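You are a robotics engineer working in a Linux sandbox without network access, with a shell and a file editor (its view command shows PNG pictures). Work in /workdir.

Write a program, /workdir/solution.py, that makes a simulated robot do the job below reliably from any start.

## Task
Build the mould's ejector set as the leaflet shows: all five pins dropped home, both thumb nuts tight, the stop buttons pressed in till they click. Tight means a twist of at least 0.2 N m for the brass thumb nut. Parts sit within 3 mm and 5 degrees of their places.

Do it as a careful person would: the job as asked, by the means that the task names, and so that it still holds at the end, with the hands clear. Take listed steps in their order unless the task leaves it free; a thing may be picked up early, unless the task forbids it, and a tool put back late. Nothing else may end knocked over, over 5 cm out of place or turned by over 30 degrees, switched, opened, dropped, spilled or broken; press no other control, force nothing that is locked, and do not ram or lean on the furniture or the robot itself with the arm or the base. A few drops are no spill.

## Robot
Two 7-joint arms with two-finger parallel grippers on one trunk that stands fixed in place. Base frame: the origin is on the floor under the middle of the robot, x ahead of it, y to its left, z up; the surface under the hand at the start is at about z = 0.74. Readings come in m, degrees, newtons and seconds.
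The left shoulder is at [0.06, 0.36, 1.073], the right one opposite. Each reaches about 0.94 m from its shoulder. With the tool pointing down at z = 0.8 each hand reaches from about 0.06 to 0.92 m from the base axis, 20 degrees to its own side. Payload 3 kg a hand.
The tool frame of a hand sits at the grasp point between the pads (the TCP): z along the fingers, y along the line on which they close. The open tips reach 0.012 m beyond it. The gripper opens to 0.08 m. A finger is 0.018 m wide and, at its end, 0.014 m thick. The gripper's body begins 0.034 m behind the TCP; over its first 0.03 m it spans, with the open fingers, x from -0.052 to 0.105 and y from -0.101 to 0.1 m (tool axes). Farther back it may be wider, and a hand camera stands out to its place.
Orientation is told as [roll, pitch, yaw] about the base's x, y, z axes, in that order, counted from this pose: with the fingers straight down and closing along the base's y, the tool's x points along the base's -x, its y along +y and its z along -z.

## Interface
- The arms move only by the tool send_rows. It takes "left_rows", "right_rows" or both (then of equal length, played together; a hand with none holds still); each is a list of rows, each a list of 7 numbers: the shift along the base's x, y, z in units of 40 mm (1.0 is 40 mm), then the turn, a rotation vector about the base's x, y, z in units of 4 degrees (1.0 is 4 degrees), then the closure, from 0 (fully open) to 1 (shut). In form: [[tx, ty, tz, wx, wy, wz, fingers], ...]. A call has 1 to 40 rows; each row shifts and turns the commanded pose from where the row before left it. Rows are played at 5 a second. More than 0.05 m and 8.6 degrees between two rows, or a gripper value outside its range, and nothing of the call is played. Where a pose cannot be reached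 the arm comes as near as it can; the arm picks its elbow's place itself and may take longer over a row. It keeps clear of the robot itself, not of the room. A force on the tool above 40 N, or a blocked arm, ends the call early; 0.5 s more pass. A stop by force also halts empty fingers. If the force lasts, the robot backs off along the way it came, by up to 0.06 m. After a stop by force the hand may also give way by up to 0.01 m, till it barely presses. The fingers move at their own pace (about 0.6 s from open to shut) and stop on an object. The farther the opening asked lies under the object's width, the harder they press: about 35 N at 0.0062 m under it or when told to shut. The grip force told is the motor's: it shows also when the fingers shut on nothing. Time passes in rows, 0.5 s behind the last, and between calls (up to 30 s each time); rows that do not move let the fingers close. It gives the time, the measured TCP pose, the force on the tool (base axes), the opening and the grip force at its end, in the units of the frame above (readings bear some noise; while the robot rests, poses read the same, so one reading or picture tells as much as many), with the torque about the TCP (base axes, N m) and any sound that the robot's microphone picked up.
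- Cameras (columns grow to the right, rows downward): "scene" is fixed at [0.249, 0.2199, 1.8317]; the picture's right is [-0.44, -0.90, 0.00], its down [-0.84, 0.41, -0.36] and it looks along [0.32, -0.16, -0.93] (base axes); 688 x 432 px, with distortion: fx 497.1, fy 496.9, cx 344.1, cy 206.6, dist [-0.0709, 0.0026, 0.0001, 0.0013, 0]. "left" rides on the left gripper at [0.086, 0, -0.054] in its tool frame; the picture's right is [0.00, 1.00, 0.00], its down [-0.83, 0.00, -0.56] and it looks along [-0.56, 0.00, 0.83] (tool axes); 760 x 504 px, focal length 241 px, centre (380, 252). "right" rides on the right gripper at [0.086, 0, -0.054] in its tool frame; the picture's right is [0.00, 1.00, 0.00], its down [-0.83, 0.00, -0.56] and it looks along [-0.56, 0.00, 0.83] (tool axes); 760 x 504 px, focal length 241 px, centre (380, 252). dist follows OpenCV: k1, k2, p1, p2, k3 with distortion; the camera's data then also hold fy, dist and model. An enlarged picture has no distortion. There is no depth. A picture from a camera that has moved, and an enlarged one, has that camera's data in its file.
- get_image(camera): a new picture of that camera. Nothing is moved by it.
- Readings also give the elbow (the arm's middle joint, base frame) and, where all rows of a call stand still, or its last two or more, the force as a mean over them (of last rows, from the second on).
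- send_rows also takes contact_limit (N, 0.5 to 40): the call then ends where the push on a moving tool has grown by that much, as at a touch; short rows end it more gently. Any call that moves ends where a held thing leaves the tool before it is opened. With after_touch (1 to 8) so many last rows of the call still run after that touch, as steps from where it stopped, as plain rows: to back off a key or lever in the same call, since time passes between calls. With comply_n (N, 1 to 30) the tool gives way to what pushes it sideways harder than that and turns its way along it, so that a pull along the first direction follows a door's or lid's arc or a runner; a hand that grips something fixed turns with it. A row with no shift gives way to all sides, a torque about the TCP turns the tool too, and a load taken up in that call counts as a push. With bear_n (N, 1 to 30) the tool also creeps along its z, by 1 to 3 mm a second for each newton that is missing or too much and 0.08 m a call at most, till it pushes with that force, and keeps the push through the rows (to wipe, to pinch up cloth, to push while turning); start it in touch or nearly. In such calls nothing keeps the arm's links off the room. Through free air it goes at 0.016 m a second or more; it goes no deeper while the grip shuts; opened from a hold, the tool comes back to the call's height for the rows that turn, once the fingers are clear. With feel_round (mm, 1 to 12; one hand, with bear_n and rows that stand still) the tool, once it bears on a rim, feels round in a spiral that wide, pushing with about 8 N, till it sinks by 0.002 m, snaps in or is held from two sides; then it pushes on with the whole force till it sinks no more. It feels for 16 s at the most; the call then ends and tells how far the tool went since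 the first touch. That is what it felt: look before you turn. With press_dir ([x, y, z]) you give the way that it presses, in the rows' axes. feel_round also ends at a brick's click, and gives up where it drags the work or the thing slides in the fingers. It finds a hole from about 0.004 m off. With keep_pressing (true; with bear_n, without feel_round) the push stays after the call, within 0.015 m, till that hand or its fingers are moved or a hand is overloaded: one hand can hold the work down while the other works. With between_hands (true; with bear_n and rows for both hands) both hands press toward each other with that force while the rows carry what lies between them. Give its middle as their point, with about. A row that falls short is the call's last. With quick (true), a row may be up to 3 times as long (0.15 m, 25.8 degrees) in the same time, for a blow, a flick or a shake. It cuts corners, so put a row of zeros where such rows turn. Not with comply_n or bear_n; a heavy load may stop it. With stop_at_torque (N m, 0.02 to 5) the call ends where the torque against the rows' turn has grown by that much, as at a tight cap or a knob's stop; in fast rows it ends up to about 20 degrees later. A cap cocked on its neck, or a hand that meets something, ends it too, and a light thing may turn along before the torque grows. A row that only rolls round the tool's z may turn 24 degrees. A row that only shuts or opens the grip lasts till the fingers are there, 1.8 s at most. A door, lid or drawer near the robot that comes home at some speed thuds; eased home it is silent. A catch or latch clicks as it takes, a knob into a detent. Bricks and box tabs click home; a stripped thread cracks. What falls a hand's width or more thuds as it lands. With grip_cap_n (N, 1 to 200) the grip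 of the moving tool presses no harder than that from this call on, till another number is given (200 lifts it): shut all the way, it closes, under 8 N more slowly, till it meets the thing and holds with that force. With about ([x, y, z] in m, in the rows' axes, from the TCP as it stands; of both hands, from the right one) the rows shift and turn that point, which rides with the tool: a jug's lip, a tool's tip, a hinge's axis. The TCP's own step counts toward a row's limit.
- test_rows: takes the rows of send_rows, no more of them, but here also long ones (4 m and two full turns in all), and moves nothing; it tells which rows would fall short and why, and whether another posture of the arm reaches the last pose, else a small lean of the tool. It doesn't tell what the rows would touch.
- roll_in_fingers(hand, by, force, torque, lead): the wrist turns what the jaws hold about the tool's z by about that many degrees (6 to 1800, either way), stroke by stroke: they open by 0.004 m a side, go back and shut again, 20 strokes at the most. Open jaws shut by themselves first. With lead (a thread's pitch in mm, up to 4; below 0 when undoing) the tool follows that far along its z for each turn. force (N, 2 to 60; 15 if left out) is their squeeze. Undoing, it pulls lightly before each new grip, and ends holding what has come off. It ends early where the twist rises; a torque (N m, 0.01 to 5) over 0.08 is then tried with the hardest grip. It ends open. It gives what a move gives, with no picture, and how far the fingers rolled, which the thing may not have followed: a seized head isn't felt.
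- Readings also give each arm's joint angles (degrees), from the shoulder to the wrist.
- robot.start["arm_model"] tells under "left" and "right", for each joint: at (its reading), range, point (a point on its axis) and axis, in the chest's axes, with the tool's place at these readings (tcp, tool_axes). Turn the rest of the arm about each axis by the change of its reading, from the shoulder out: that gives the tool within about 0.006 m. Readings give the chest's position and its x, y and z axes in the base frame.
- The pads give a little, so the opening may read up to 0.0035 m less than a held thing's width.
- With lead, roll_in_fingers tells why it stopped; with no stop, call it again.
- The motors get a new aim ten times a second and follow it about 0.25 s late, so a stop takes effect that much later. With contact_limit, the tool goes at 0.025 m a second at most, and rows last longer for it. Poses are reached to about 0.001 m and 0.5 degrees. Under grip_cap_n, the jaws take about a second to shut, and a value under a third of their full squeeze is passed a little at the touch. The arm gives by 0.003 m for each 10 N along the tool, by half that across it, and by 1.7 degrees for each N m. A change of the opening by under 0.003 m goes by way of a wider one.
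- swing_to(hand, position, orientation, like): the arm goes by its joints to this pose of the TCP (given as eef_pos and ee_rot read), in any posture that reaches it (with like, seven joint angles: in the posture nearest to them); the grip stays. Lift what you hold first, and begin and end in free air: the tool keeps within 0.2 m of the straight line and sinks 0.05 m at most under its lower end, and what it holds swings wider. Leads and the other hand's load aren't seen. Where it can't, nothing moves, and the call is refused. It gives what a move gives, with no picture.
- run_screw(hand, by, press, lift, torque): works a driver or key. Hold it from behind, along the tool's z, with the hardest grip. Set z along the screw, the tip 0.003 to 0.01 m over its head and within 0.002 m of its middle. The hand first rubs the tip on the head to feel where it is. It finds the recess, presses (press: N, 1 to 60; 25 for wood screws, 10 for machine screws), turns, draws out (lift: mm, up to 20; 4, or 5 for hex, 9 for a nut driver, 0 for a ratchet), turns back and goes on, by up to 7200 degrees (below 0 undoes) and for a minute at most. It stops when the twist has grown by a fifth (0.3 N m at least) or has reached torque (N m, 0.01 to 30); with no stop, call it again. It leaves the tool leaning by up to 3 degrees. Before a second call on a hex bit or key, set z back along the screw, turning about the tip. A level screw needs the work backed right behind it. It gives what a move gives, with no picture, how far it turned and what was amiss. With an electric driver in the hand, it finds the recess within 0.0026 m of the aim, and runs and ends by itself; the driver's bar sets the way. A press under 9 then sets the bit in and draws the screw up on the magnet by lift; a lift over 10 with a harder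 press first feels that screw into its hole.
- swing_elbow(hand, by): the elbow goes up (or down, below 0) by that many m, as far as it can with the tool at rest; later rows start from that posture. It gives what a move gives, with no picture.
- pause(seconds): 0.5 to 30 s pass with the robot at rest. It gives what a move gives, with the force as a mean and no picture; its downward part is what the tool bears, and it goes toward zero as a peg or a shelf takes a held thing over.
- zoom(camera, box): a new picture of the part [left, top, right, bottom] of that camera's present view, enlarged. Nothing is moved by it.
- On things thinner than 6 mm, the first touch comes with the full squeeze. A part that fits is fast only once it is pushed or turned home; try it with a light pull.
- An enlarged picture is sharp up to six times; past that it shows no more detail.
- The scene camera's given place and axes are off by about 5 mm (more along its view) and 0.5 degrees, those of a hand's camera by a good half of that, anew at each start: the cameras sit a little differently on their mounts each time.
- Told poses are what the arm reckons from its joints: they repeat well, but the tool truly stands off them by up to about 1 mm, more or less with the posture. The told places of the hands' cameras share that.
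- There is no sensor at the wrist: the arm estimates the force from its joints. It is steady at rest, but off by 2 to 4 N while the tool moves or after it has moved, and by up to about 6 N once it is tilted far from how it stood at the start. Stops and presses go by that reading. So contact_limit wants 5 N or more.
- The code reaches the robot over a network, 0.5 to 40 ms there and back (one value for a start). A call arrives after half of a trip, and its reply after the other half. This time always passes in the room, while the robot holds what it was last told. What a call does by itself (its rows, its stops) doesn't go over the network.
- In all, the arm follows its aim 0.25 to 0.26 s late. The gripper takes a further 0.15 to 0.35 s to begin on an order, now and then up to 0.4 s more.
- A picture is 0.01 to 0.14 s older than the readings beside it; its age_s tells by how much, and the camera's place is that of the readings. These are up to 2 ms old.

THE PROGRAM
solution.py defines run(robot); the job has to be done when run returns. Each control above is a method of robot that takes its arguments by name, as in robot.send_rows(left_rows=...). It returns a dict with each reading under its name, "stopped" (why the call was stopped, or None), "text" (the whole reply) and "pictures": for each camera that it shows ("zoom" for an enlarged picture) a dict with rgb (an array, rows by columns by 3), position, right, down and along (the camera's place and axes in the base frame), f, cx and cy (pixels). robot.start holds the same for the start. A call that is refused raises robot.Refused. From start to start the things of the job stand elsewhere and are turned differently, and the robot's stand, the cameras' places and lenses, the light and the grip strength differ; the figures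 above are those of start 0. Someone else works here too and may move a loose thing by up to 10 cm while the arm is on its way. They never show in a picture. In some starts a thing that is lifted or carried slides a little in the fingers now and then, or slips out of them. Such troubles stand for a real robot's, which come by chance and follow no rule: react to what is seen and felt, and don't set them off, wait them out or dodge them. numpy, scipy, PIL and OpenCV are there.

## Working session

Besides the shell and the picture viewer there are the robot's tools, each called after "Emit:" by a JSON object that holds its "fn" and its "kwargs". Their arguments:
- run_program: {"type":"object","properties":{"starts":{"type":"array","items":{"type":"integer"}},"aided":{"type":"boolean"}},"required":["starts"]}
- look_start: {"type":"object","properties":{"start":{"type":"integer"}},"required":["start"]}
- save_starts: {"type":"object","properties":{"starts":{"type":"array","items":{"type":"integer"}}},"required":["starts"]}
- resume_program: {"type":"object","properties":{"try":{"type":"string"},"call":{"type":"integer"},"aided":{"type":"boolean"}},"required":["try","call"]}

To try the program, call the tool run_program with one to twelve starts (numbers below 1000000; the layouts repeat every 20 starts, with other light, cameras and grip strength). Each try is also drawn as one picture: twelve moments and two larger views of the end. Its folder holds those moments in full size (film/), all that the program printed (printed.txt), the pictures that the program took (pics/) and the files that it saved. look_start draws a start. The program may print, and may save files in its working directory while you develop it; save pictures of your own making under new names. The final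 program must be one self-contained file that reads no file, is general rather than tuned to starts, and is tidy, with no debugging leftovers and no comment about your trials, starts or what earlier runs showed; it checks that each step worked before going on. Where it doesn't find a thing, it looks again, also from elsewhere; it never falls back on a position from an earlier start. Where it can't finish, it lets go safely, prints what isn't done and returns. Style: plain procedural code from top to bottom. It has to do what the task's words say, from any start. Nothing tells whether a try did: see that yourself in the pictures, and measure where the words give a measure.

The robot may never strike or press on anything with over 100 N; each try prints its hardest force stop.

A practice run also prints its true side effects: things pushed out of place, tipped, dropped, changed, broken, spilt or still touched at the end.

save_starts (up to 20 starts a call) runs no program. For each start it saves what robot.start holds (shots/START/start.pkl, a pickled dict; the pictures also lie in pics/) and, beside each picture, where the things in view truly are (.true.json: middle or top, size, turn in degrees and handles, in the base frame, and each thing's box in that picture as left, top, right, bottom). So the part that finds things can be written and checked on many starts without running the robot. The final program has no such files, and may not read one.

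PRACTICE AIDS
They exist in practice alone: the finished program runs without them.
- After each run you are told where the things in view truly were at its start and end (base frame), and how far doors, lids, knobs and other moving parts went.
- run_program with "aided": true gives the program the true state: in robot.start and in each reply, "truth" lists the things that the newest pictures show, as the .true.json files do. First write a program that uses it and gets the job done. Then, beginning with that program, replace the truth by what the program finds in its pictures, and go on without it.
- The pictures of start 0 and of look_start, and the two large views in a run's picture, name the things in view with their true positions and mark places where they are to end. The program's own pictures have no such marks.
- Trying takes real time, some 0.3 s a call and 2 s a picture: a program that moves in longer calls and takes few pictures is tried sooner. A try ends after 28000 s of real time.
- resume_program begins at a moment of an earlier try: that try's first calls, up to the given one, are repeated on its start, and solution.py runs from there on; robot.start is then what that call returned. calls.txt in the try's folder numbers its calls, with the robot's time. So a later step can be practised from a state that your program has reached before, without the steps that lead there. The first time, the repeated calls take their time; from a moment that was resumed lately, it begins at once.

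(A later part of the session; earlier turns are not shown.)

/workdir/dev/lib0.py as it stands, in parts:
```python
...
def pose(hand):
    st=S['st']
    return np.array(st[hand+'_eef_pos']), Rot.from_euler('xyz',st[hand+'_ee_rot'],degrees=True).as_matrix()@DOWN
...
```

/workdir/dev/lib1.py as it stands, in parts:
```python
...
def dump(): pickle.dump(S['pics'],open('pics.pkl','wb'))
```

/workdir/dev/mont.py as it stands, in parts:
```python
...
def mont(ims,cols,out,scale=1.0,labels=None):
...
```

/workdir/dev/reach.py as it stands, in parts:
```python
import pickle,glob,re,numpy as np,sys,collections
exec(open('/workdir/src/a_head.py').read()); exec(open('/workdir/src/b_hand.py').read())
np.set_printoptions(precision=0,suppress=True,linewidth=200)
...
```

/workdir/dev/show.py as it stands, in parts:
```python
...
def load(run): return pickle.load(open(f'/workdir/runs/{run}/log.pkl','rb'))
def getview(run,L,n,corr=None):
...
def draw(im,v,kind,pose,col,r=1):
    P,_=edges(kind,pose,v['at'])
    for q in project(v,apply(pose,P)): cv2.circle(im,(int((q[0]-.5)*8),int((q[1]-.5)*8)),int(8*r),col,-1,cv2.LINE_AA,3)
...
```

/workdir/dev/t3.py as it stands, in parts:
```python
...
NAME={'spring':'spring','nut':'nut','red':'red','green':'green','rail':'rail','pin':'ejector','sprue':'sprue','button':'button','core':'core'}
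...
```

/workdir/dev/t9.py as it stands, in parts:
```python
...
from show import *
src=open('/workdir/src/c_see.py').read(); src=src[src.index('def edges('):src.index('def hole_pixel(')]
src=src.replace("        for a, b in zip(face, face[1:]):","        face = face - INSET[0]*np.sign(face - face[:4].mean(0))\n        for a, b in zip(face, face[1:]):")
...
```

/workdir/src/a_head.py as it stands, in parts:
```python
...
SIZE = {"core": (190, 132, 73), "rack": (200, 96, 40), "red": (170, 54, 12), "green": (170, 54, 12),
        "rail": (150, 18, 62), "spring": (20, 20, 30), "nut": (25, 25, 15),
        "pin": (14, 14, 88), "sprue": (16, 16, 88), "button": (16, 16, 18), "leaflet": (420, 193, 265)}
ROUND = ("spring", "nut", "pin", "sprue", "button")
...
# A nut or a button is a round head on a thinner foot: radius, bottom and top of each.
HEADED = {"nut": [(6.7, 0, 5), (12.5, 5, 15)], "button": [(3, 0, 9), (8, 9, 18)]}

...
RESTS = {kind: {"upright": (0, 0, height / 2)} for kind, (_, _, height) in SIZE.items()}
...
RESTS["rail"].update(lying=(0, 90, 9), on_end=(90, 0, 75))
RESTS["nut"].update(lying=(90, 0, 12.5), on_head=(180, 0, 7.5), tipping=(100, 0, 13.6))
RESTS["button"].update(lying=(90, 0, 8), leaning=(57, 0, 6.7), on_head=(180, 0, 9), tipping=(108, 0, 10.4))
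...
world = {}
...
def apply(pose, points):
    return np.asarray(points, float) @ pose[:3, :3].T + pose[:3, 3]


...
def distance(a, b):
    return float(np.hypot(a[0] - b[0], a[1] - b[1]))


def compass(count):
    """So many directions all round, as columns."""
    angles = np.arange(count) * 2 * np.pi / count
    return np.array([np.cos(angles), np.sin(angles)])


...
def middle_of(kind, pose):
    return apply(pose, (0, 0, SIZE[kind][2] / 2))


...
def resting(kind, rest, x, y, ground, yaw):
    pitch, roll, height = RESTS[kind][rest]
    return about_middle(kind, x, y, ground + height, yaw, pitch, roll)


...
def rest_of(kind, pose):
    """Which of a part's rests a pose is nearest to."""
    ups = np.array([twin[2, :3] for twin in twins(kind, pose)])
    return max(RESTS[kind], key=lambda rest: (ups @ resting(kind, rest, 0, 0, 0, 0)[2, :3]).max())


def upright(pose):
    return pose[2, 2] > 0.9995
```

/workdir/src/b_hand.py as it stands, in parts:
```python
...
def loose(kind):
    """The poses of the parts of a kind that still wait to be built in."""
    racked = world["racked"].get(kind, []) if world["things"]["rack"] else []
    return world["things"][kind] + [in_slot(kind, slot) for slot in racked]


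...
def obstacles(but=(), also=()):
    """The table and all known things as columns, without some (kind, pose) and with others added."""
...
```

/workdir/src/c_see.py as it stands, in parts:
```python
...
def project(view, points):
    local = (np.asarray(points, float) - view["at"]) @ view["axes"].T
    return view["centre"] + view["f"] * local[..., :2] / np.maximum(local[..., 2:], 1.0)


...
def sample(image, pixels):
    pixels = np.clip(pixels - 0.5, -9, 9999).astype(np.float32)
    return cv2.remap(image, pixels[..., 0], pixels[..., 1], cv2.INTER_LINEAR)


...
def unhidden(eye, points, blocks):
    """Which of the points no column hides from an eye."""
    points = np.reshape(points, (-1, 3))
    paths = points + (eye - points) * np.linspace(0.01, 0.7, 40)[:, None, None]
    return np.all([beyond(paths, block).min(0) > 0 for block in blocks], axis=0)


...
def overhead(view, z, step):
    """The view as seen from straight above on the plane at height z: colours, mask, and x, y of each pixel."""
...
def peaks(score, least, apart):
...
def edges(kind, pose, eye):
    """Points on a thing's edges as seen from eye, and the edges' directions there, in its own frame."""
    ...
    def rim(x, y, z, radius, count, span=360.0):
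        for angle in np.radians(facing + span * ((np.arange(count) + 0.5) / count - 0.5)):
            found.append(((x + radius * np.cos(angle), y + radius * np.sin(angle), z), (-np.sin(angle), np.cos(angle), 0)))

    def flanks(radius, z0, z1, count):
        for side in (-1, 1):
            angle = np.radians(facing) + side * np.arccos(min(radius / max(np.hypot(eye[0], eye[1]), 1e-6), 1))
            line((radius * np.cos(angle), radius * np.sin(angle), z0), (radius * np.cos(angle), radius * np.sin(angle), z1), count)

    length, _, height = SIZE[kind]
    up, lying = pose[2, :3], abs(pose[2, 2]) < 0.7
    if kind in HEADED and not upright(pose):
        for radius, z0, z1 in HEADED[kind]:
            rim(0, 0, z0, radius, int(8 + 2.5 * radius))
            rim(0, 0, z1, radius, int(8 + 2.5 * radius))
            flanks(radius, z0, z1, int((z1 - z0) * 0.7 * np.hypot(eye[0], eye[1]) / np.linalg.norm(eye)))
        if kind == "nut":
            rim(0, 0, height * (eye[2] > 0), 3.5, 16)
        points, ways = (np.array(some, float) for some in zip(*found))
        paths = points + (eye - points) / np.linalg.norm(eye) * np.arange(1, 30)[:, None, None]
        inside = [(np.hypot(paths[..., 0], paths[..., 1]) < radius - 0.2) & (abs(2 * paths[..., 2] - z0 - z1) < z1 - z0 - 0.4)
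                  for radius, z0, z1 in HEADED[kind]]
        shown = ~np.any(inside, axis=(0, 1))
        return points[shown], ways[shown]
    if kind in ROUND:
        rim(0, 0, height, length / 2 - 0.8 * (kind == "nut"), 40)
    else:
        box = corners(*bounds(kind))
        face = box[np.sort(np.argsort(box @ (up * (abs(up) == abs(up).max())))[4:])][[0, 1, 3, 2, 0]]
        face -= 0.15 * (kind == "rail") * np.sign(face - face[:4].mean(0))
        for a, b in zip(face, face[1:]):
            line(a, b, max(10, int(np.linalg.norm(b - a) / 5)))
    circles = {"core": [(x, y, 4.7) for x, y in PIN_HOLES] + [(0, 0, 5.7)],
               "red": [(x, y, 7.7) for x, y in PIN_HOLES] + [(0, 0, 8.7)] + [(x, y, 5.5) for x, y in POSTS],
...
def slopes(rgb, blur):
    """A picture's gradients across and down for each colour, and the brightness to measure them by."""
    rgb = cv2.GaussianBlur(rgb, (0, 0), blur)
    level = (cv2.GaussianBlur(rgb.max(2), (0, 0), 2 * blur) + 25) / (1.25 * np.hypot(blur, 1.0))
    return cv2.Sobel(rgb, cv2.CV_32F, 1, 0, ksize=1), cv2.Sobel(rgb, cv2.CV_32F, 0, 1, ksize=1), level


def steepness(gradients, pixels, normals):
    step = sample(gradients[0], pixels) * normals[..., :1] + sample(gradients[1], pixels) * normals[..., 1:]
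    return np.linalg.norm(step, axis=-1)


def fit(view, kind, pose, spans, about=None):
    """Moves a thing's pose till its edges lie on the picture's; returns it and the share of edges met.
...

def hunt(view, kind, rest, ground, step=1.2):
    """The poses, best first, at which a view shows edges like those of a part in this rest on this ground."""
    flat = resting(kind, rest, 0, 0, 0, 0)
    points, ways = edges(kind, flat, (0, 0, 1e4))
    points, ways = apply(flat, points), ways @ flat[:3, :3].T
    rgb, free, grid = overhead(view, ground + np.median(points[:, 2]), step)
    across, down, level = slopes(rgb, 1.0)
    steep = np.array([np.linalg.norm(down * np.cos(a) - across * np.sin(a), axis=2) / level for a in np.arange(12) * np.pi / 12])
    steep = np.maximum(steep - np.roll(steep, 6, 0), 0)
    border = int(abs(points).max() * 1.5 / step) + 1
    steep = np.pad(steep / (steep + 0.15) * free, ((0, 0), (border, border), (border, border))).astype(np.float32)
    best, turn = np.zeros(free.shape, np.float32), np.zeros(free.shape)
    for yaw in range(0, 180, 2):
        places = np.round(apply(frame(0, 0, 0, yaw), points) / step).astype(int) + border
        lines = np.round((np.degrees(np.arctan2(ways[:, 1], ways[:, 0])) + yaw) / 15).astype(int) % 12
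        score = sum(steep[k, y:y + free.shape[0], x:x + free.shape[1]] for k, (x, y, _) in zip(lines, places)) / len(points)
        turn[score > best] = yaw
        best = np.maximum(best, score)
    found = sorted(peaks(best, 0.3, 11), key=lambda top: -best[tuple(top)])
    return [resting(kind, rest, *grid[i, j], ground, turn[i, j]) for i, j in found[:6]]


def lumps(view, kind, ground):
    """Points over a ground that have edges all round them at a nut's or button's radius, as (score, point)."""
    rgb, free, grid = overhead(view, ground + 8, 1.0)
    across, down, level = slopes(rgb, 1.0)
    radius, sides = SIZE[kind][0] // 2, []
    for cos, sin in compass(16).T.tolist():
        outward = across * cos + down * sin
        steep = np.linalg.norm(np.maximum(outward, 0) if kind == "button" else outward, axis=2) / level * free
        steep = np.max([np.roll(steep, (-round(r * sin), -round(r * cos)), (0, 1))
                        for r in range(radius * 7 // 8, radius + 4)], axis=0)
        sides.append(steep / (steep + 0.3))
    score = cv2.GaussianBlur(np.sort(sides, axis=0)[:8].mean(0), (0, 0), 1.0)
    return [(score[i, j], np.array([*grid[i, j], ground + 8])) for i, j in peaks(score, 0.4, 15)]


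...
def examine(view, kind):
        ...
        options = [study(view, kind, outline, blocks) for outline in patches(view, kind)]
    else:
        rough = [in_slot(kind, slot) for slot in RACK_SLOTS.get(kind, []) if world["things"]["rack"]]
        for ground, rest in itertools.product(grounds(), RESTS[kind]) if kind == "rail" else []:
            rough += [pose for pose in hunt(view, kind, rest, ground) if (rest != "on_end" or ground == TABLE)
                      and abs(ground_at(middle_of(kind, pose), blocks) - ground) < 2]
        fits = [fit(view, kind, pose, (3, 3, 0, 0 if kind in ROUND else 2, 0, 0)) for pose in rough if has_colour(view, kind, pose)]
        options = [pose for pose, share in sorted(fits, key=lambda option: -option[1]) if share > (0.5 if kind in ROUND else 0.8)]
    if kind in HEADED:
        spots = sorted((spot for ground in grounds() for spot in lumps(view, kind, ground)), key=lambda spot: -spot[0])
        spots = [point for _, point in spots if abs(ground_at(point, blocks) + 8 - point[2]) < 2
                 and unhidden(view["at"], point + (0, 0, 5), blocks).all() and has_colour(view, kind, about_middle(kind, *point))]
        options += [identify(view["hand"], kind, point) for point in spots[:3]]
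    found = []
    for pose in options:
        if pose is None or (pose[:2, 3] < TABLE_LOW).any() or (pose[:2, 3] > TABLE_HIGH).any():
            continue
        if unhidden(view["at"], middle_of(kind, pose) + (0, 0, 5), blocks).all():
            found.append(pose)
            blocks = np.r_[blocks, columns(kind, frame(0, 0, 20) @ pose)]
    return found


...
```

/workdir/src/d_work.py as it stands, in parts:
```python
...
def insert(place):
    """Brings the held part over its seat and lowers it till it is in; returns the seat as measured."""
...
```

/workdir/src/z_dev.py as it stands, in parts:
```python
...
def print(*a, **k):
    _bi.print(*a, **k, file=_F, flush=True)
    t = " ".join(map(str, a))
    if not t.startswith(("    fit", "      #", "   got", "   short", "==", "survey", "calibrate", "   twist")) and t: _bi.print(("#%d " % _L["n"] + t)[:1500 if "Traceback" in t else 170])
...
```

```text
truly, at the start (base frame, m): mould core plate middle [0.491, -0.022, 0.803], turned -11.0 degrees; ejector pin middle [0.539, -0.151, 0.79], turned -80.0 degrees; ejector pin middle [0.547, -0.2, 0.79], turned -80.0 degrees; ejector pin middle [0.556, -0.249, 0.79], turned -80.0 degrees; ejector pin middle [0.564, -0.298, 0.79], turned -80.0 degrees; bronze sprue pin middle [0.492, -0.174, 0.79], turned -80.0 degrees; die spring middle [0.394, -0.243, 0.755], turned -140.0 degrees; spacer rail middle [0.46, 0.485, 0.771], turned 174.0 degrees; die spring middle [0.54, 0.099, 0.755], turned -42.0 degrees; spacer rail middle [0.729, 0.43, 0.771], turned 118.0 degrees; red retainer plate middle [0.543, 0.162, 0.757], turned 1.0 degrees; green back plate middle [0.578, 0.378, 0.746], turned 155.0 degrees; brass thumb nut middle [0.632, -0.093, 0.747], turned 79.0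 degrees; black stop button middle [0.503, -0.238, 0.78], turned -80.0 degrees; brass thumb nut middle [0.488, -0.37, 0.747], turned -165.0 degrees; black stop button middle [0.512, -0.292, 0.78], turned -80.0 degrees
truly, at the end (base frame, m): mould core plate middle [0.491, -0.022, 0.803], turned -11.0 degrees; ejector pin middle [0.539, -0.151, 0.79], turned -80.0 degrees; ejector pin middle [0.547, -0.2, 0.79], turned -80.0 degrees; ejector pin middle [0.556, -0.249, 0.79], turned -80.0 degrees; ejector pin middle [0.564, -0.298, 0.79], turned -80.0 degrees; bronze sprue pin middle [0.492, -0.174, 0.79], turned -80.0 degrees; die spring middle [0.394, -0.243, 0.755], turned -140.0 degrees; spacer rail middle [0.46, 0.485, 0.771], turned 174.0 degrees; die spring middle [0.54, 0.099, 0.755], turned -42.0 degrees; spacer rail middle [0.729, 0.43, 0.771], turned 118.0 degrees; red retainer plate middle [0.543, 0.162, 0.757], turned 1.0 degrees; green back plate middle [0.578, 0.378, 0.746], turned 155.0 degrees; brass thumb nut middle [0.754, -0.437, 0.747], turned -70.0 degrees; black stop button middle [0.682, -0.289, 0.749], turned 39.0 degrees; brass thumb nut middle [0.488, -0.37, 0.747], turned -165.0 degrees; black stop button middle [0.512, -0.292, 0.78], turned -80.0 degrees
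#39 HELD button upright for seat w 14.5
#42    search #42 button [420. 300. 740.]
#47    found #47 [('leaning', array([388., 316., 747.])), ('lying', array([272., 247., 748.])), ('upright', array([ 513., -292.,  780.]))]
#56 HELD button leaning for seat w 15.0
#65 mishap the button is not where it was
#67 mishap the button is not where it was
#67    search #67 button [267. 130. 747.]
#72    found #72 [('lying', array([172., 460., 748.])), ('upright', array([ 513., -292.,  780.]))]
#72 mishap the left hand found no place to look at the button from
#72    search #72 button [172. 460. 756.]
#77    found #77 [('lying', array([533., 437., 748.])), ('leaning', array([251., 443., 747.])), ('upright', array([ 513., -292.,  780.]))]
#80 mishap the button is not where it was
#85 mishap the button is not where it was
#91 mishap the button is not where it was
#91 mishap the left hand found no place to look at the button from
#100 HELD nut upright for seat w 23.6
#103    search #103 nut [ 750. -420.  740.]
#106    found #106 [('upright', array([ 489., -370.,  748.])), ('upright', array([ 746., -439.,  748.]))]
#117 HELD nut upright for seat w 24.1
#120    search #120 nut [ 750. -420.  740.]
#123    found #123 [('upright', array([ 489., -370.,  748.])), ('upright', array([ 756., -473.,  748.]))]
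#133 HELD nut upright for seat w 23.5
#136    search #136 nut [ 750. -420.  740.]
#139    found #139 [('upright', array([ 489., -370.,  748.])), ('upright', array([ 753., -437.,  748.]))]

start 7: the program ran to its end; ended at 273 s after 103 calls; force stops 1, the hardest at 40 N; side effects: none; picture: runs/032_start7/film.png
truly, at the start (base frame, m): mould core plate middle [0.492, -0.086, 0.803], turned -81.0 degrees; ejector pin middle [0.537, -0.24, 0.79], turned -85.0 degrees; ejector pin middle [0.541, -0.289, 0.79], turned -85.0 degrees; ejector pin middle [0.546, -0.339, 0.79], turned -85.0 degrees; ejector pin middle [0.55, -0.389, 0.79], turned -85.0 degrees; bronze sprue pin middle [0.488, -0.259, 0.79], turned -85.0 degrees; die spring middle [0.65, -0.346, 0.755], turned -154.0 degrees; spacer rail middle [0.465, 0.126, 0.771], turned 147.0 degrees; die spring middle [0.541, -0.508, 0.755], turned -121.0 degrees; spacer rail middle [0.357, 0.27, 0.771], turned -156.0 degrees; red retainer plate middle [0.338, -0.144, 0.757], turned 76.0 degrees; green back plate middle [0.307, 0.088, 0.746], turned -122.0 degrees; brass thumb nut middle [0.307, -0.316, 0.747], turned 148.0 degrees; black stop button middle [0.494, -0.324, 0.78], turned -85.0 degrees; brass thumb nut middle [0.651, -0.302, 0.747], turned 101.0 degrees; black stop button middle [0.499, -0.378, 0.78], turned -85.0 degrees
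truly, at the end (base frame, m): mould core plate middle [0.492, -0.086, 0.803], turned -81.0 degrees; ejector pin middle [0.537, -0.24, 0.79], turned -85.0 degrees; ejector pin middle [0.541, -0.289, 0.79], turned -85.0 degrees; ejector pin middle [0.546, -0.339, 0.79], turned -85.0 degrees; ejector pin middle [0.55, -0.389, 0.79], turned -85.0 degrees; bronze sprue pin middle [0.488, -0.259, 0.79], turned -85.0 degrees; die spring middle [0.65, -0.346, 0.755], turned -154.0 degrees; spacer rail middle [0.465, 0.126, 0.771], turned 147.0 degrees; die spring middle [0.541, -0.508, 0.755], turned -121.0 degrees; spacer rail middle [0.357, 0.27, 0.771], turned -156.0 degrees; red retainer plate middle [0.338, -0.144, 0.757], turned 76.0 degrees; green back plate middle [0.307, 0.088, 0.746], turned -122.0 degrees; brass thumb nut middle [0.307, -0.316, 0.747], turned 148.0 degrees; black stop button middle [0.695, -0.33, 0.747], turned -151.0 degrees; brass thumb nut middle [0.651, -0.302, 0.747], turned 101.0 degrees; black stop button middle [0.499, -0.378, 0.78], turned -85.0 degrees
#40 HELD button upright for seat w 13.9
#43    search #43 button [ 705. -450.  740.]
#54    found #54 [('lying', array([ 507., -153.,  821.])), ('upright', array([ 500., -379.,  780.]))]
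#60 mishap the button is not where it was
#66 mishap the button is not where it was
#71 mishap the button is not where it was
#76 mishap the button is not where it was
#81 mishap the button is not where it was
#86 mishap the button is not where it was
#91 mishap the button is not where it was
#91    search #91 button [ 576. -369.  749.]
#99    found #99 [('leaning', array([ 575., -396.,  747.])), ('leaning', array([ 567., -283.,  747.])), ('upright', array([ 501., -378.,  780.]))]
#101 NO WAY button leaning
#103 NO WAY nut upright

start 8: the program ran to its end; ended at 324 s after 200 calls; force stops 0; side effects: none; picture: runs/032_start8/film.png
truly, at the start (base frame, m): mould core plate middle [0.63, 0.035, 0.803], turned -100.0 degrees; ejector pin middle [0.615, -0.163, 0.79], turned -83.0 degrees; ejector pin middle [0.621, -0.212, 0.79], turned -83.0 degrees; ejector pin middle [0.627, -0.262, 0.79], turned -83.0 degrees; ejector pin middle [0.634, -0.311, 0.79], turned -83.0 degrees; bronze sprue pin middle [0.567, -0.184, 0.79], turned -83.0 degrees; die spring middle [0.465, -0.328, 0.755], turned 69.0 degrees; spacer rail middle [0.649, 0.299, 0.771], turned -62.0 degrees; die spring middle [0.471, -0.124, 0.755], turned 157.0 degrees; spacer rail middle [0.515, 0.469, 0.771], turned 179.0 degrees; red retainer plate middle [0.449, 0.198, 0.757], turned 52.0 degrees; green back plate middle [0.489, 0.358, 0.746], turned 162.0 degrees; brass thumb nut middle [0.39, 0.006, 0.747], turned -116.0 degrees; black stop button middle [0.575, -0.248, 0.78], turned -83.0 degrees; brass thumb nut middle [0.696, -0.212, 0.747], turned -160.0 degrees; black stop button middle [0.582, -0.303, 0.78], turned -83.0 degrees
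truly, at the end (base frame, m): mould core plate middle [0.63, 0.035, 0.803], turned -100.0 degrees; ejector pin middle [0.615, -0.163, 0.79], turned -83.0 degrees; ejector pin middle [0.621, -0.212, 0.79], turned -83.0 degrees; ejector pin middle [0.627, -0.262, 0.79], turned -83.0 degrees; ejector pin middle [0.634, -0.311, 0.79], turned -83.0 degrees; bronze sprue pin middle [0.567, -0.184, 0.79], turned -83.0 degrees; die spring middle [0.465, -0.328, 0.755], turned 69.0 degrees; spacer rail middle [0.649, 0.299, 0.771], turned -62.0 degrees; die spring middle [0.471, -0.124, 0.755], turned 157.0 degrees; spacer rail middle [0.515, 0.469, 0.771], turned 179.0 degrees; red retainer plate middle [0.449, 0.198, 0.757], turned 52.0 degrees; green back plate middle [0.489, 0.358, 0.746], turned 162.0 degrees; brass thumb nut middle [0.492, -0.467, 0.747], turned 128.0 degrees; black stop button middle [0.767, -0.446, 0.749], turned -156.0 degrees; brass thumb nut middle [0.696, -0.212, 0.747], turned -160.0 degrees; black stop button middle [0.582, -0.303, 0.78], turned -83.0 degrees
#37 HELD button upright for seat w 14.1
#40    search #40 button [ 750. -450.  740.]
#44    found #44 [('upright', array([ 750., -452.,  749.])), ('upright', array([ 583., -302.,  780.]))]
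#54 mishap the fingers did not get hold of the button
#66 mishap the fingers did not get hold of the button
#72 mishap the button is not where it was
#87 HELD button on_head aside tipping w 14.6
#98    search #98 button [ 750. -450.  750.]
#102    found #102 [('lying', array([ 750., -452.,  748.])), ('upright', array([ 583., -302.,  780.]))]
#111 HELD button lying for seat w 14.8
#114    search #114 button [ 510. -450.  740.]
#118    found #118 [('lying', array([ 512., -486.,  748.])), ('upright', array([ 583., -302.,  780.]))]
#123 mishap the button is not where it was
#123    search #123 button [ 511. -487.  748.]
#128    found #128 [('lying', array([ 434., -461.,  748.])), ('upright', array([ 583., -302.,  780.]))]
#137 HELD button lying for seat w 14.6
#140    search #140 button [ 750. -450.  740.]
#143    found #143 [('upright', array([ 765., -445.,  749.])), ('upright', array([ 583., -302.,  780.]))]
#153 HELD nut upright for seat w 23.7
#156    search #156 nut [435.   0. 740.]
#159    found #159 [('upright', array([ 695., -213.,  748.])), ('upright', array([439., -55., 748.]))]
#164 mishap the nut is not where it was
#164    search #164 nut [438. -56. 748.]
#169    found #169 [('upright', array([438., -55., 748.])), ('upright', array([ 697., -211.,  748.]))]
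#178 HELD nut upright for seat w 23.7
#181    search #181 nut [ 510. -450.  740.]
#184    found #184 [('upright', array([ 697., -211.,  748.])), ('upright', array([ 483., -460.,  748.]))]
#194 HELD nut upright for seat w 23.7
#197    search #197 nut [ 510. -450.  740.]
#200    found #200 [('upright', array([ 697., -211.,  748.])), ('upright', array([ 491., -466.,  748.]))]

start 9: the program ran to its end; ended at 517 s after 242 calls; force stops 2, the hardest at 40 N; side effects: none; picture: runs/032_start9/film.png
truly, at the start (base frame, m): mould core plate middle [0.299, -0.041, 0.803], turned -95.0 degrees; ejector pin middle [0.563, -0.198, 0.79], turned -101.0 degrees; ejector pin middle [0.554, -0.247, 0.79], turned -101.0 degrees; ejector pin middle [0.544, -0.296, 0.79], turned -101.0 degrees; ejector pin middle [0.534, -0.345, 0.79], turned -101.0 degrees; bronze sprue pin middle [0.512, -0.203, 0.79], turned -101.0 degrees; die spring middle [0.547, -0.445, 0.755], turned -134.0 degrees; spacer rail middle [0.531, 0.338, 0.771], turned 51.0 degrees; die spring middle [0.458, -0.055, 0.755], turned 125.0 degrees; spacer rail middle [0.491, 0.503, 0.771], turned 167.0 degrees; red retainer plate middle [0.488, 0.156, 0.757], turned -140.0 degrees; green back plate middle [0.337, 0.272, 0.746], turned 73.0 degrees; brass thumb nut middle [0.544, 0.025, 0.747], turned 4.0 degrees; black stop button middle [0.499, -0.267, 0.78], turned -101.0 degrees; brass thumb nut middle [0.385, -0.211, 0.747], turned 15.0 degrees; black stop button middle [0.488, -0.321, 0.78], turned -101.0 degrees
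truly, at the end (base frame, m): mould core plate middle [0.299, -0.041, 0.803], turned -95.0 degrees; ejector pin middle [0.563, -0.198, 0.79], turned -101.0 degrees; ejector pin middle [0.554, -0.247, 0.79], turned -101.0 degrees; ejector pin middle [0.544, -0.296, 0.79], turned -101.0 degrees; ejector pin middle [0.534, -0.345, 0.79], turned -101.0 degrees; bronze sprue pin middle [0.512, -0.203, 0.79], turned -101.0 degrees; die spring middle [0.547, -0.445, 0.755], turned -134.0 degrees; spacer rail middle [0.531, 0.338, 0.771], turned 51.0 degrees; die spring middle [0.458, -0.055, 0.755], turned 125.0 degrees; spacer rail middle [0.675, 0.025, 0.771], turned 115.0 degrees; red retainer plate middle [0.488, 0.156, 0.757], turned -140.0 degrees; green back plate middle [0.337, 0.272, 0.746], turned 73.0 degrees; brass thumb nut middle [0.544, 0.025, 0.747], turned 4.0 degrees; black stop button middle [0.712, -0.074, 0.748], turned 172.0 degrees; brass thumb nut middle [0.639, 0.197, 0.747], turned 56.0 degrees; black stop button middle [0.488, -0.321, 0.78], turned -101.0 degrees
#37 HELD button upright for seat w 14.1
#40    search #40 button [ 750. -390.  740.]
#43    found #43 [('lying', array([ 749., -383.,  748.])), ('upright', array([ 489., -321.,  780.]))]
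#52 HELD button lying for seat w 14.4
#56    search #56 button [750. 450. 740.]
#60    found #60 [('upright', array([566., 487., 749.])), ('upright', array([ 489., -321.,  780.]))]
#69 HELD button upright for seat w 17.9
#73    search #73 button [ 750. -390.  740.]
#96    found #96 [('on_head', array([383.,   6., 749.])), ('upright', array([ 489., -321.,  780.]))]
#105 HELD button on_head aside tipping w 14.1
#113    search #113 button [ 690. -285.  750.]
#118    found #118 [('lying', array([ 695., -288.,  748.])), ('upright', array([ 489., -321.,  780.]))]
#128 HELD button lying for seat w 14.7
#145 HELD nut upright for seat w 23.4
#148    search #148 nut [750. 450. 740.]
#169    found #169 [('upright', array([545.,  25., 748.])), ('upright', array([615.,  27., 748.]))]
#183 HELD nut upright for seat w 23.7
#186    search #186 nut [750. 450. 740.]
#189    found #189 [('upright', array([545.,  25., 748.])), ('upright', array([723., 505., 748.]))]
#201 HELD nut upright for seat w 23.4
#205    search #205 nut [ 750. -390.  740.]
#242    found #242 [('upright', array([545.,  24., 748.])), ('upright', array([639., 196., 748.]))]

start 10: the program ran to its end; ended at 256 s after 140 calls; force stops 0; side effects: none; picture: runs/032_start10/film.png
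truly, at the start (base frame, m): mould core plate middle [0.571, 0.097, 0.803], turned 2.0 degrees; ejector pin middle [0.587, -0.176, 0.79], turned -90.0 degrees; ejector pin middle [0.587, -0.226, 0.79], turned -90.0 degrees; ejector pin middle [0.587, -0.276, 0.79], turned -90.0 degrees; ejector pin middle [0.587, -0.326, 0.79], turned -90.0 degrees; bronze sprue pin middle [0.537, -0.191, 0.79], turned -90.0 degrees; die spring middle [0.451, -0.272, 0.755], turned 32.0 degrees; spacer rail middle [0.462, 0.307, 0.771], turned -110.0 degrees; die spring middle [0.66, -0.131, 0.755], turned -136.0 degrees; spacer rail middle [0.448, 0.473, 0.771], turned 11.0 degrees; red retainer plate middle [0.661, 0.232, 0.757], turned 15.0 degrees; green back plate middle [0.669, 0.396, 0.746], turned 138.0 degrees; brass thumb nut middle [0.395, -0.118, 0.747], turned 73.0 degrees; black stop button middle [0.537, -0.256, 0.78], turned -90.0 degrees; brass thumb nut middle [0.376, -0.456, 0.747], turned -112.0 degrees; black stop button middle [0.537, -0.311, 0.78], turned -90.0 degrees
truly, at the end (base frame, m): mould core plate middle [0.571, 0.097, 0.803], turned 2.0 degrees; ejector pin middle [0.586, -0.176, 0.79], turned -90.0 degrees; ejector pin middle [0.584, -0.225, 0.79], turned -91.0 degrees; ejector pin middle [0.586, -0.276, 0.79], turned -89.0 degrees; ejector pin middle [0.587, -0.326, 0.79], turned -90.0 degrees; bronze sprue pin middle [0.536, -0.191, 0.79], turned -90.0 degrees; die spring middle [0.451, -0.272, 0.755], turned 32.0 degrees; spacer rail middle [0.462, 0.307, 0.771], turned -110.0 degrees; die spring middle [0.66, -0.131, 0.755], turned -136.0 degrees; spacer rail middle [0.448, 0.473, 0.771], turned 11.0 degrees; red retainer plate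 middle [0.661, 0.232, 0.757], turned 15.0 degrees; green back plate middle [0.669, 0.396, 0.746], turned 138.0 degrees; brass thumb nut middle [0.415, -0.107, 0.747], turned 161.0 degrees; black stop button middle [0.517, -0.44, 0.749], turned 64.0 degrees; brass thumb nut middle [0.376, -0.456, 0.747], turned -112.0 degrees; black stop button middle [0.537, -0.311, 0.78], turned -90.0 degrees
#37 HELD button upright for seat w 14.1
#40    search #40 button [ 495. -450.  740.]
#44    found #44 [('on_head', array([ 476., -458.,  749.])), ('upright', array([ 538., -311.,  780.]))]
#53 HELD button on_head aside tipping w 14.7
#59    search #59 button [ 660. -450.  750.]
#62    found #62 [('lying', array([ 657., -448.,  748.])), ('upright', array([ 538., -311.,  780.]))]
#71 HELD button lying for seat w 14.7
#74    search #74 button [ 495. -450.  740.]
#78    found #78 [('lying', array([ 455., -458.,  748.])), ('upright', array([ 538., -311.,  780.]))]
#88 HELD button lying for seat w 14.7
#91    search #91 button [ 495. -450.  740.]
#95    found #95 [('upright', array([ 514., -439.,  749.])), ('upright', array([ 538., -311.,  780.]))]
#104 HELD nut upright for seat w 24.0
#107    search #107 nut [ 735. -450.  740.]
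#110    found #110 [('upright', array([ 377., -456.,  748.])), ('upright', array([ 739., -473.,  748.]))]
#119 HELD nut upright for seat w 23.4
#122    search #122 nut [ 735. -450.  740.]
#125    found #125 [('upright', array([ 377., -456.,  748.])), ('upright', array([ 741., -504.,  748.]))]
#134 HELD nut upright for seat w 23.4
#137    search #137 nut [420. -75. 740.]
#140    found #140 [('upright', array([ 377., -456.,  748.])), ('upright', array([ 414., -106.,  748.]))]

start 11: the program ran to its end; ended at 232 s after 115 calls; force stops 0; side effects: none; picture: runs/032_start11/film.png
truly, at the start (base frame, m): mould core plate middle [0.612, -0.031, 0.803], turned -171.0 degrees; ejector pin middle [0.572, -0.235, 0.79], turned -90.0 degrees; ejector pin middle [0.572, -0.285, 0.79], turned -90.0 degrees; ejector pin middle [0.573, -0.335, 0.79], turned -90.0 degrees; ejector pin middle [0.573, -0.385, 0.79], turned -90.0 degrees; bronze sprue pin middle [0.522, -0.25, 0.79], turned -90.0 degrees; die spring middle [0.41, 0.044, 0.755], turned 102.0 degrees; spacer rail middle [0.472, 0.448, 0.771], turned 61.0 degrees; die spring middle [0.792, -0.3, 0.755], turned -91.0 degrees; spacer rail middle [0.702, 0.189, 0.771], turned 97.0 degrees; red retainer plate middle [0.455, 0.207, 0.757], turned 6.0 degrees; green back plate middle [0.525, 0.312, 0.746], turned -11.0 degrees; brass thumb nut middle [0.47, 0.117, 0.747], turned 64.0 degrees; black stop button middle [0.523, -0.315, 0.78], turned -90.0 degrees; brass thumb nut middle [0.441, -0.128, 0.747], turned 57.0 degrees; black stop button middle [0.523, -0.37, 0.78], turned -90.0 degrees
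truly, at the end (base frame, m): mould core plate middle [0.612, -0.031, 0.803], turned -171.0 degrees; ejector pin middle [0.572, -0.235, 0.79], turned -90.0 degrees; ejector pin middle [0.572, -0.285, 0.79], turned -90.0 degrees; ejector pin middle [0.573, -0.335, 0.79], turned -90.0 degrees; ejector pin middle [0.573, -0.385, 0.79], turned -90.0 degrees; bronze sprue pin middle [0.522, -0.25, 0.79], turned -90.0 degrees; die spring middle [0.41, 0.044, 0.755], turned 102.0 degrees; spacer rail middle [0.472, 0.448, 0.771], turned 61.0 degrees; die spring middle [0.792, -0.3, 0.755], turned -91.0 degrees; spacer rail middle [0.702, 0.189, 0.771], turned 97.0 degrees; red retainer plate middle [0.455, 0.207, 0.757], turned 6.0 degrees; green back plate middle [0.525, 0.312, 0.746], turned -11.0 degrees; brass thumb nut middle [0.47, 0.117, 0.747], turned 64.0 degrees; black stop button middle [0.646, 0.19, 0.748], turned -71.0 degrees; brass thumb nut middle [0.749, 0.455, 0.75], turned -104.0 degrees; black stop button middle [0.523, -0.37, 0.78], turned -90.0 degrees
#37 HELD button upright for seat w 14.3
#40    search #40 button [750. 450. 740.]
#46    found #46 [('lying', array([646., 190., 748.])), ('leaning', array([721., 182., 747.])), ('lying', array([718., 223., 748.])), ('upright', array([ 525., -370.,  78
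#52 mishap the button is not where it was
#54 NO WAY button leaning
#64 HELD nut upright for seat w 24.2
#67    search #67 nut [750. 450. 740.]
#76    found #76 [('upright', array([544., 110., 748.])), ('upright', array([471., 119., 748.]))]
#85 HELD nut upright for seat w 23.9
#88    search #88 nut [ 750. -450.  740.]
#99    found #99 [('upright', array([471., 117., 748.])), ('upright', array([ 619., -135.,  748.]))]
#109 HELD nut upright for seat w 23.7
#112    search #112 nut [750. 450. 740.]
#115    found #115 [('upright', array([750., 454., 748.])), ('upright', array([471., 117., 748.]))]
```

```bash
cd /workdir && cat > dev/mkid.py <<'E'
"""collects the identify zooms with their truth"""
import sys; sys.path.insert(0,'/workdir/dev')
from t3 import *
import copy,os
D=[]
for run in sorted(r for g in sys.argv[1:] for r in glob.glob('/workdir/runs/'+g)):
    run=run.split('/')[-1]; L=load(run)
    for e in L['log']:
        if e[0]=='identify':
            _,n,kind,point,out,w=e; world.update(copy.deepcopy(w)); v=getview(run,L,n)
            T=[t for c in L['log'] if c[0]=='call' and c[1]==n for t in c[4].get('truth',[]) if NAME[kind] in t['name']]
            q=project(v,point); T=[t for t in T if np.linalg.norm(project(v,1000*np.array(t['centre']))-q)<14*v['f']/np.linalg.norm(point-v['at'])]
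            v['rgb']=v['rgb'].astype(np.float16); v['free']=v['free'].astype(np.uint8); v['raw']={k:x for k,x in v['raw'].items() if k!='rgb'}
            D.append(dict(run=run,n=n,kind=kind,point=point,out=out,world=w,view=v,truth=T[0] if T else None))
pickle.dump(D,open('/tmp/id.pkl','wb')); print(len(D))
E
cat > dev/idlib.py <<'E'
import sys; sys.path.insert(0,'/workdir/dev')
from t3 import *
import copy,collections
D=pickle.load(open('/tmp/id.pkl','rb'))
def use(d):
    world.update(copy.deepcopy(d['world'])); v=dict(d['view']); v['rgb']=v['rgb'].astype(np.float32); v['free']=v['free'].astype(np.float32); return v
def truth_rest(d):
    t=d['truth']
    if t is None: return 'none'
    if d['kind']=='button' and abs(t['centre'][2]-0.780)<0.002: return 'slot'
    if abs(1000*t['centre'][2]-d['point'][2])>6: return 'other'
    return 'upright' if t['tilt']<10 else 'on_head' if t['tilt']>170 else 'lying' if t['tilt']>80 else 'leaning'
def crop(d,pose=None,size=200):
    v=use(d); im=(255*(np.clip(v['rgb'],0,255)/255)**0.65).astype(np.uint8)
    if pose is not None: draw(im,v,d['kind'],pose,(0,255,255),1.5)
    p=project(v,d['point']); r=int(24*v['f']/((d['point']-v['at'])@v['axes'][2]))
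    return cv2.resize(cv2.getRectSubPix(im,(2*r,2*r),(float(p[0]),float(p[1]))),(size,size),interpolation=cv2.INTER_AREA)
if __name__=='__main__':
    C=collections.Counter((d['kind'],truth_rest(d),'none' if d['out'] is None else rest_of(d['kind'],d['out'])) for d in D)
    for k in sorted(C): print(k,C[k])
    bad=[(i,d) for i,d in enumerate(D) if truth_rest(d) not in('slot',) and truth_rest(d)!=('none' if d['out'] is None else rest_of(d['kind'],d['out']))]
    seen=set(); B=[]
    for i,d in bad:
        k=(d['run'],tuple(np.round(d['point']/25)))
        if k not in seen: seen.add(k); B.append((i,d))
    B=B[:56]
    mont([crop(d,d['out'],190) for i,d in B],8,'/workdir/pics/m.png',1.0,['%d %s>%s'%(i,truth_rest(d)[:4],'none' if d['out'] is None else rest_of(d['kind'],d['out'])[:4]) for i,d in B])
E
python3 dev/mkid.py '032_*' && python3 dev/idlib.py
```

```text
237
('button', 'leaning', 'leaning') 1
('button', 'lying', 'lying') 17
('button', 'lying', 'on_head') 1
('button', 'none', 'leaning') 22
('button', 'none', 'lying') 29
('button', 'none', 'none') 29
('button', 'none', 'on_head') 5
('button', 'none', 'upright') 9
('button', 'on_head', 'leaning') 1
('button', 'on_head', 'on_head') 10
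('button', 'on_head', 'upright') 7
('button', 'slot', 'leaning') 3
('button', 'slot', 'on_head') 3
('button', 'slot', 'upright') 7
('button', 'upright', 'on_head') 1
('nut', 'leaning', 'none') 2
('nut', 'lying', 'lying') 3
('nut', 'none', 'lying') 1
('nut', 'none', 'none') 8
('nut', 'none', 'upright') 4
('nut', 'on_head', 'upright') 21
('nut', 'other', 'on_head') 1
('nut', 'upright', 'none') 4
('nut', 'upright', 'upright') 48
```

View /workdir/pics/m.png

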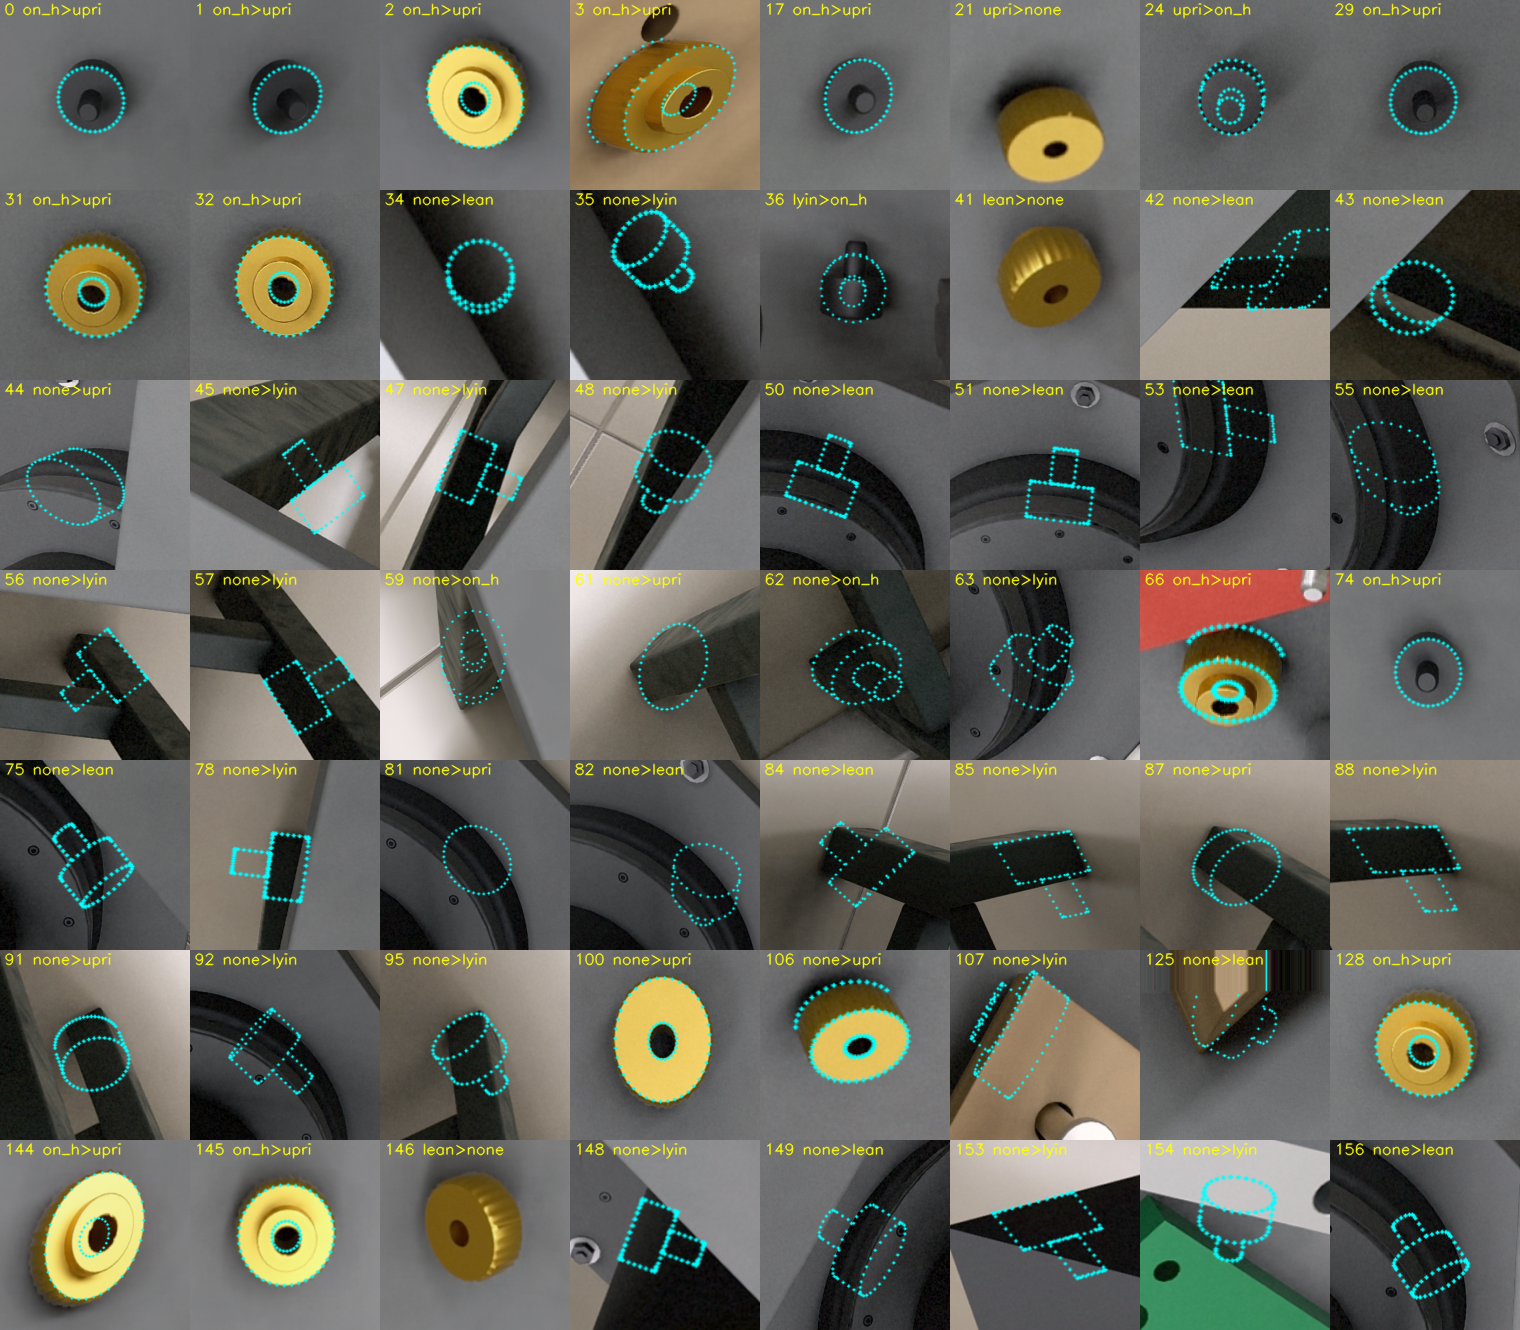

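```bash
cd /workdir && python3 - <<'E'
def sub(s,a,b):
    assert s.count(a)==1,(s.count(a),a); return s.replace(a,b)
p='src/c_see.py'; s=open(p).read()
a=s.index("    if kind in HEADED and not upright(pose):"); b=s.index("    if kind in ROUND:\n        rim(0, 0, height")
s=s[:a]+'''    if kind in HEADED:
        for radius, z0, z1 in HEADED[kind]:
            for z in (z0, z1):
                rim(0, 0, z, radius - 0.7 * (radius > 12 and (eye[2] > z) == (z == z1)), int(8 + 3 * radius))
            flanks(radius, z0, z1, int((z1 - z0) * 0.6 * np.hypot(eye[0], eye[1]) / np.linalg.norm(eye)))
        if kind == "nut":
            rim(0, 0, height * (eye[2] > 0), 3.5, 18)
        points, ways = (np.array(some, float) for some in zip(*found))
        paths = points + (eye - points) / np.linalg.norm(eye) * np.arange(1, 30)[:, None, None]
        inside = [(np.hypot(paths[..., 0], paths[..., 1]) < radius - 0.1) & (abs(2 * paths[..., 2] - z0 - z1) < z1 - z0 - 0.2)
                  for radius, z0, z1 in HEADED[kind]]
        shown = ~np.any(inside, axis=(0, 1))
        return points[shown], ways[shown]
'''+s[b:]
open(p,'w').write(s)
p='src/a_head.py'; s=open(p).read()
s=sub(s,'RESTS["nut"].update(lying=(90, 0, 12.5), on_head','RESTS["nut"].update(lying=(90, 0, 12.5), leaning=(44, 0, 10.4), on_head')
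s=sub(s,"[(6.7, 0, 5)","[(7, 0, 5)")
open(p,'w').write(s)
E
cat > dev/t15.py <<'E'
from idlib import *
from multiprocessing import Pool
def evidence(view,kind,pose,blur=0.3,noise=0.05):
    points, ways = edges(kind, pose, view["at"])
    pixels = project(view, apply(pose, points))
    along = project(view, apply(pose, points + ways)) - pixels
    along /= np.linalg.norm(along, axis=1, keepdims=True) + 1e-9
    per_mm=view['f']/np.linalg.norm(pose[:3,3]-view['at'])
    gradients = slopes(view["rgb"], blur*per_mm)
    across, lengthwise = (steepness(gradients, pixels[None], way)[0]/sample(gradients[2],pixels[None])[0] for way in (along[:, ::-1] * (1, -1), along))
    shown=(sample(view['free'],pixels[None])[0]>.99)&unhidden(view['at'],apply(pose,points),obstacles(but=[(kind,p) for p in loose(kind)]))
    return across,lengthwise,shown
def one(i):
    d=D[i]; view=use(d); kind=d['kind']; point=d['point']; out={}
    for rest in ("upright","on_head","lying","leaning"):
        turns = rest in ("lying", "leaning")
        guesses = [resting(kind, rest, point[0], point[1], point[2] - 8, yaw) for yaw in range(0, 360, 30 if turns else 360)]
        L=[]
        for g in guesses:
            p,sh=fit(view, kind, g, (9, 9, 0, 20 * turns, 0, 0))
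            if sh>0: p,sh=fit(view,kind,p,(1.5,1.5,0,5*turns,0,0))
            L.append((p,sh,{b:evidence(view,kind,p,b) for b in (0.2,0.35)}))
        out[rest]=L
    return out
if __name__=='__main__':
    with Pool(2) as P: R=P.map(one,range(len(D)))
    pickle.dump(R,open('/tmp/idr.pkl','wb'))
E
cd dev; python3 -c "
from idlib import *
print([(d['truth']['tilt'],d['truth']['centre']) for d in D if truth_rest(d)=='leaning'])"; time timeout 570 python3 t15.py
```

```text
[(41, [0.749, 0.455, 0.75]), (41, [0.761, -0.431, 0.75]), (57, [0.389, 0.317, 0.747])]/workdir/dev/t15.py:10: RuntimeWarning: invalid value encountered in divide
  across, lengthwise = (steepness(gradients, pixels[None], way)[0]/sample(gradients[2],pixels[None])[0] for way in (along[:, ::-1] * (1, -1), along))
/workdir/dev/t15.py:10: RuntimeWarning: invalid value encountered in divide
  across, lengthwise = (steepness(gradients, pixels[None], way)[0]/sample(gradients[2],pixels[None])[0] for way in (along[:, ::-1] * (1, -1), along))

real	9m30.024s
user	0m0.722s
sys	0m0.468s
```

```bash
cd /workdir && python3 - <<'E'
def sub(s,a,b):
    assert s.count(a)==1,(s.count(a),a); return s.replace(a,b)
p='src/c_see.py'; s=open(p).read()
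a=s.index("def hunt("); b=s.index("def lumps(")
s=s[:a]+'''def hunt(view, kind, rest, ground, step=1.2, sight=(0, 0, 1)):
    """The poses, best first, at which a view shows edges like those of a part in this rest on this ground.

    sight points from the part toward the camera.
    """
    sight, plane = np.divide(sight, sight[2]), min(2 * RESTS[kind][rest][2], 8 if kind in ROUND else np.inf)
    rgb, free, grid = overhead(view, ground + plane, step)
    across, down, level = slopes(rgb, 1.0)
    steep = np.array([np.linalg.norm(down * cos - across * sin, axis=2) / level for cos, sin in compass(24).T[:12].tolist()])
    steep = np.maximum(steep - np.roll(steep, 6, 0), 0)
    border = int(max(SIZE[kind]) * (1 + np.linalg.norm(sight[:2])) / step)
    steep = np.pad(steep / (steep + 0.15) * free, ((0, 0), (border, border), (border, border))).astype(np.float32)
    best, turn = np.zeros(free.shape, np.float32), np.zeros(free.shape)
    for yaw in range(0, 180, 2) if kind not in ROUND else range(0, 360, 6 if rest in ("lying", "leaning") else 360):
        pose = resting(kind, rest, 0, 0, -plane, yaw)
        points, ways = edges(kind, pose, 1e4 * sight)
        points, ways = (some - some[:, 2:] * sight for some in (apply(pose, points), ways @ pose[:3, :3].T))
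        places = np.round(points / step).astype(int) + border
        lines = np.round(np.degrees(np.arctan2(ways[:, 1], ways[:, 0])) / 15).astype(int) % 12
        score = sum(steep[k, y:y + free.shape[0], x:x + free.shape[1]] for k, (x, y, _) in zip(lines, places)) / len(points)
        turn[score > best] = yaw
        best = np.maximum(best, score)
    found = sorted(peaks(best, 0.3, 11), key=lambda top: -best[tuple(top)])
    return [resting(kind, rest, *grid[i, j], ground, turn[i, j]) for i, j in found[:6]]


'''+s[b:]
open(p,'w').write(s)
p='src/a_head.py'; s=open(p).read()
s=sub(s,"leaning=(44, 0, 10.4)","leaning=(41, 0, 10.1)")
open(p,'w').write(s)
E
cat > dev/t15.py <<'E'
from idlib import *
from multiprocessing import Pool
cv2.setNumThreads(1)
def evidence(view,kind,pose,blur=0.3):
    points, ways = edges(kind, pose, view["at"])
    pixels = project(view, apply(pose, points))
    along = project(view, apply(pose, points + ways)) - pixels
    size=np.linalg.norm(along, axis=1, keepdims=True) + 1e-9; along /= size
    per_mm=view['f']/np.linalg.norm(pose[:3,3]-view['at'])
    gradients = slopes(view["rgb"], blur*per_mm)
    across, lengthwise = (steepness(gradients, pixels[None], way)[0]/(1e-6+sample(gradients[2],pixels[None])[0]) for way in (along[:, ::-1] * (1, -1), along))
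    shown=(sample(view['free'],pixels[None])[0]>.99)&unhidden(view['at'],apply(pose,points),obstacles(but=[(kind,p) for p in loose(kind)]))
    return across,lengthwise,shown,size[:,0]/per_mm
def one(i):
    d=D[i]; view=use(d); kind=d['kind']; point=d['point']; out={}; t0=time.time()
    for rest in ("upright","on_head","lying","leaning"):
        turns = rest in ("lying", "leaning"); L=[]
        for g in [g for g in hunt(view,kind,rest,point[2]-8,0.6,view['at']-point) if distance(middle_of(kind,g),point)<15][:2]:
            p,sh=fit(view,kind,g,(1.5,1.5,0,6*turns,0,0))
            L.append((p,sh,{b:evidence(view,kind,p,b) for b in (0.2,0.35)}))
        out[rest]=L
    return out,time.time()-t0
if __name__=='__main__':
    with Pool(2) as P: R=P.map(one,range(len(D)))
    print(np.percentile([r[1] for r in R],[50,100]))
    pickle.dump([r[0] for r in R],open('/tmp/idr.pkl','wb'))
E
cd dev; time OMP_NUM_THREADS=1 OPENBLAS_NUM_THREADS=1 timeout 570 python3 t15.py
```

```text
[1.15 2.69]
real	2m26.783s
user	4m38.642s
sys	0m4.228s
```

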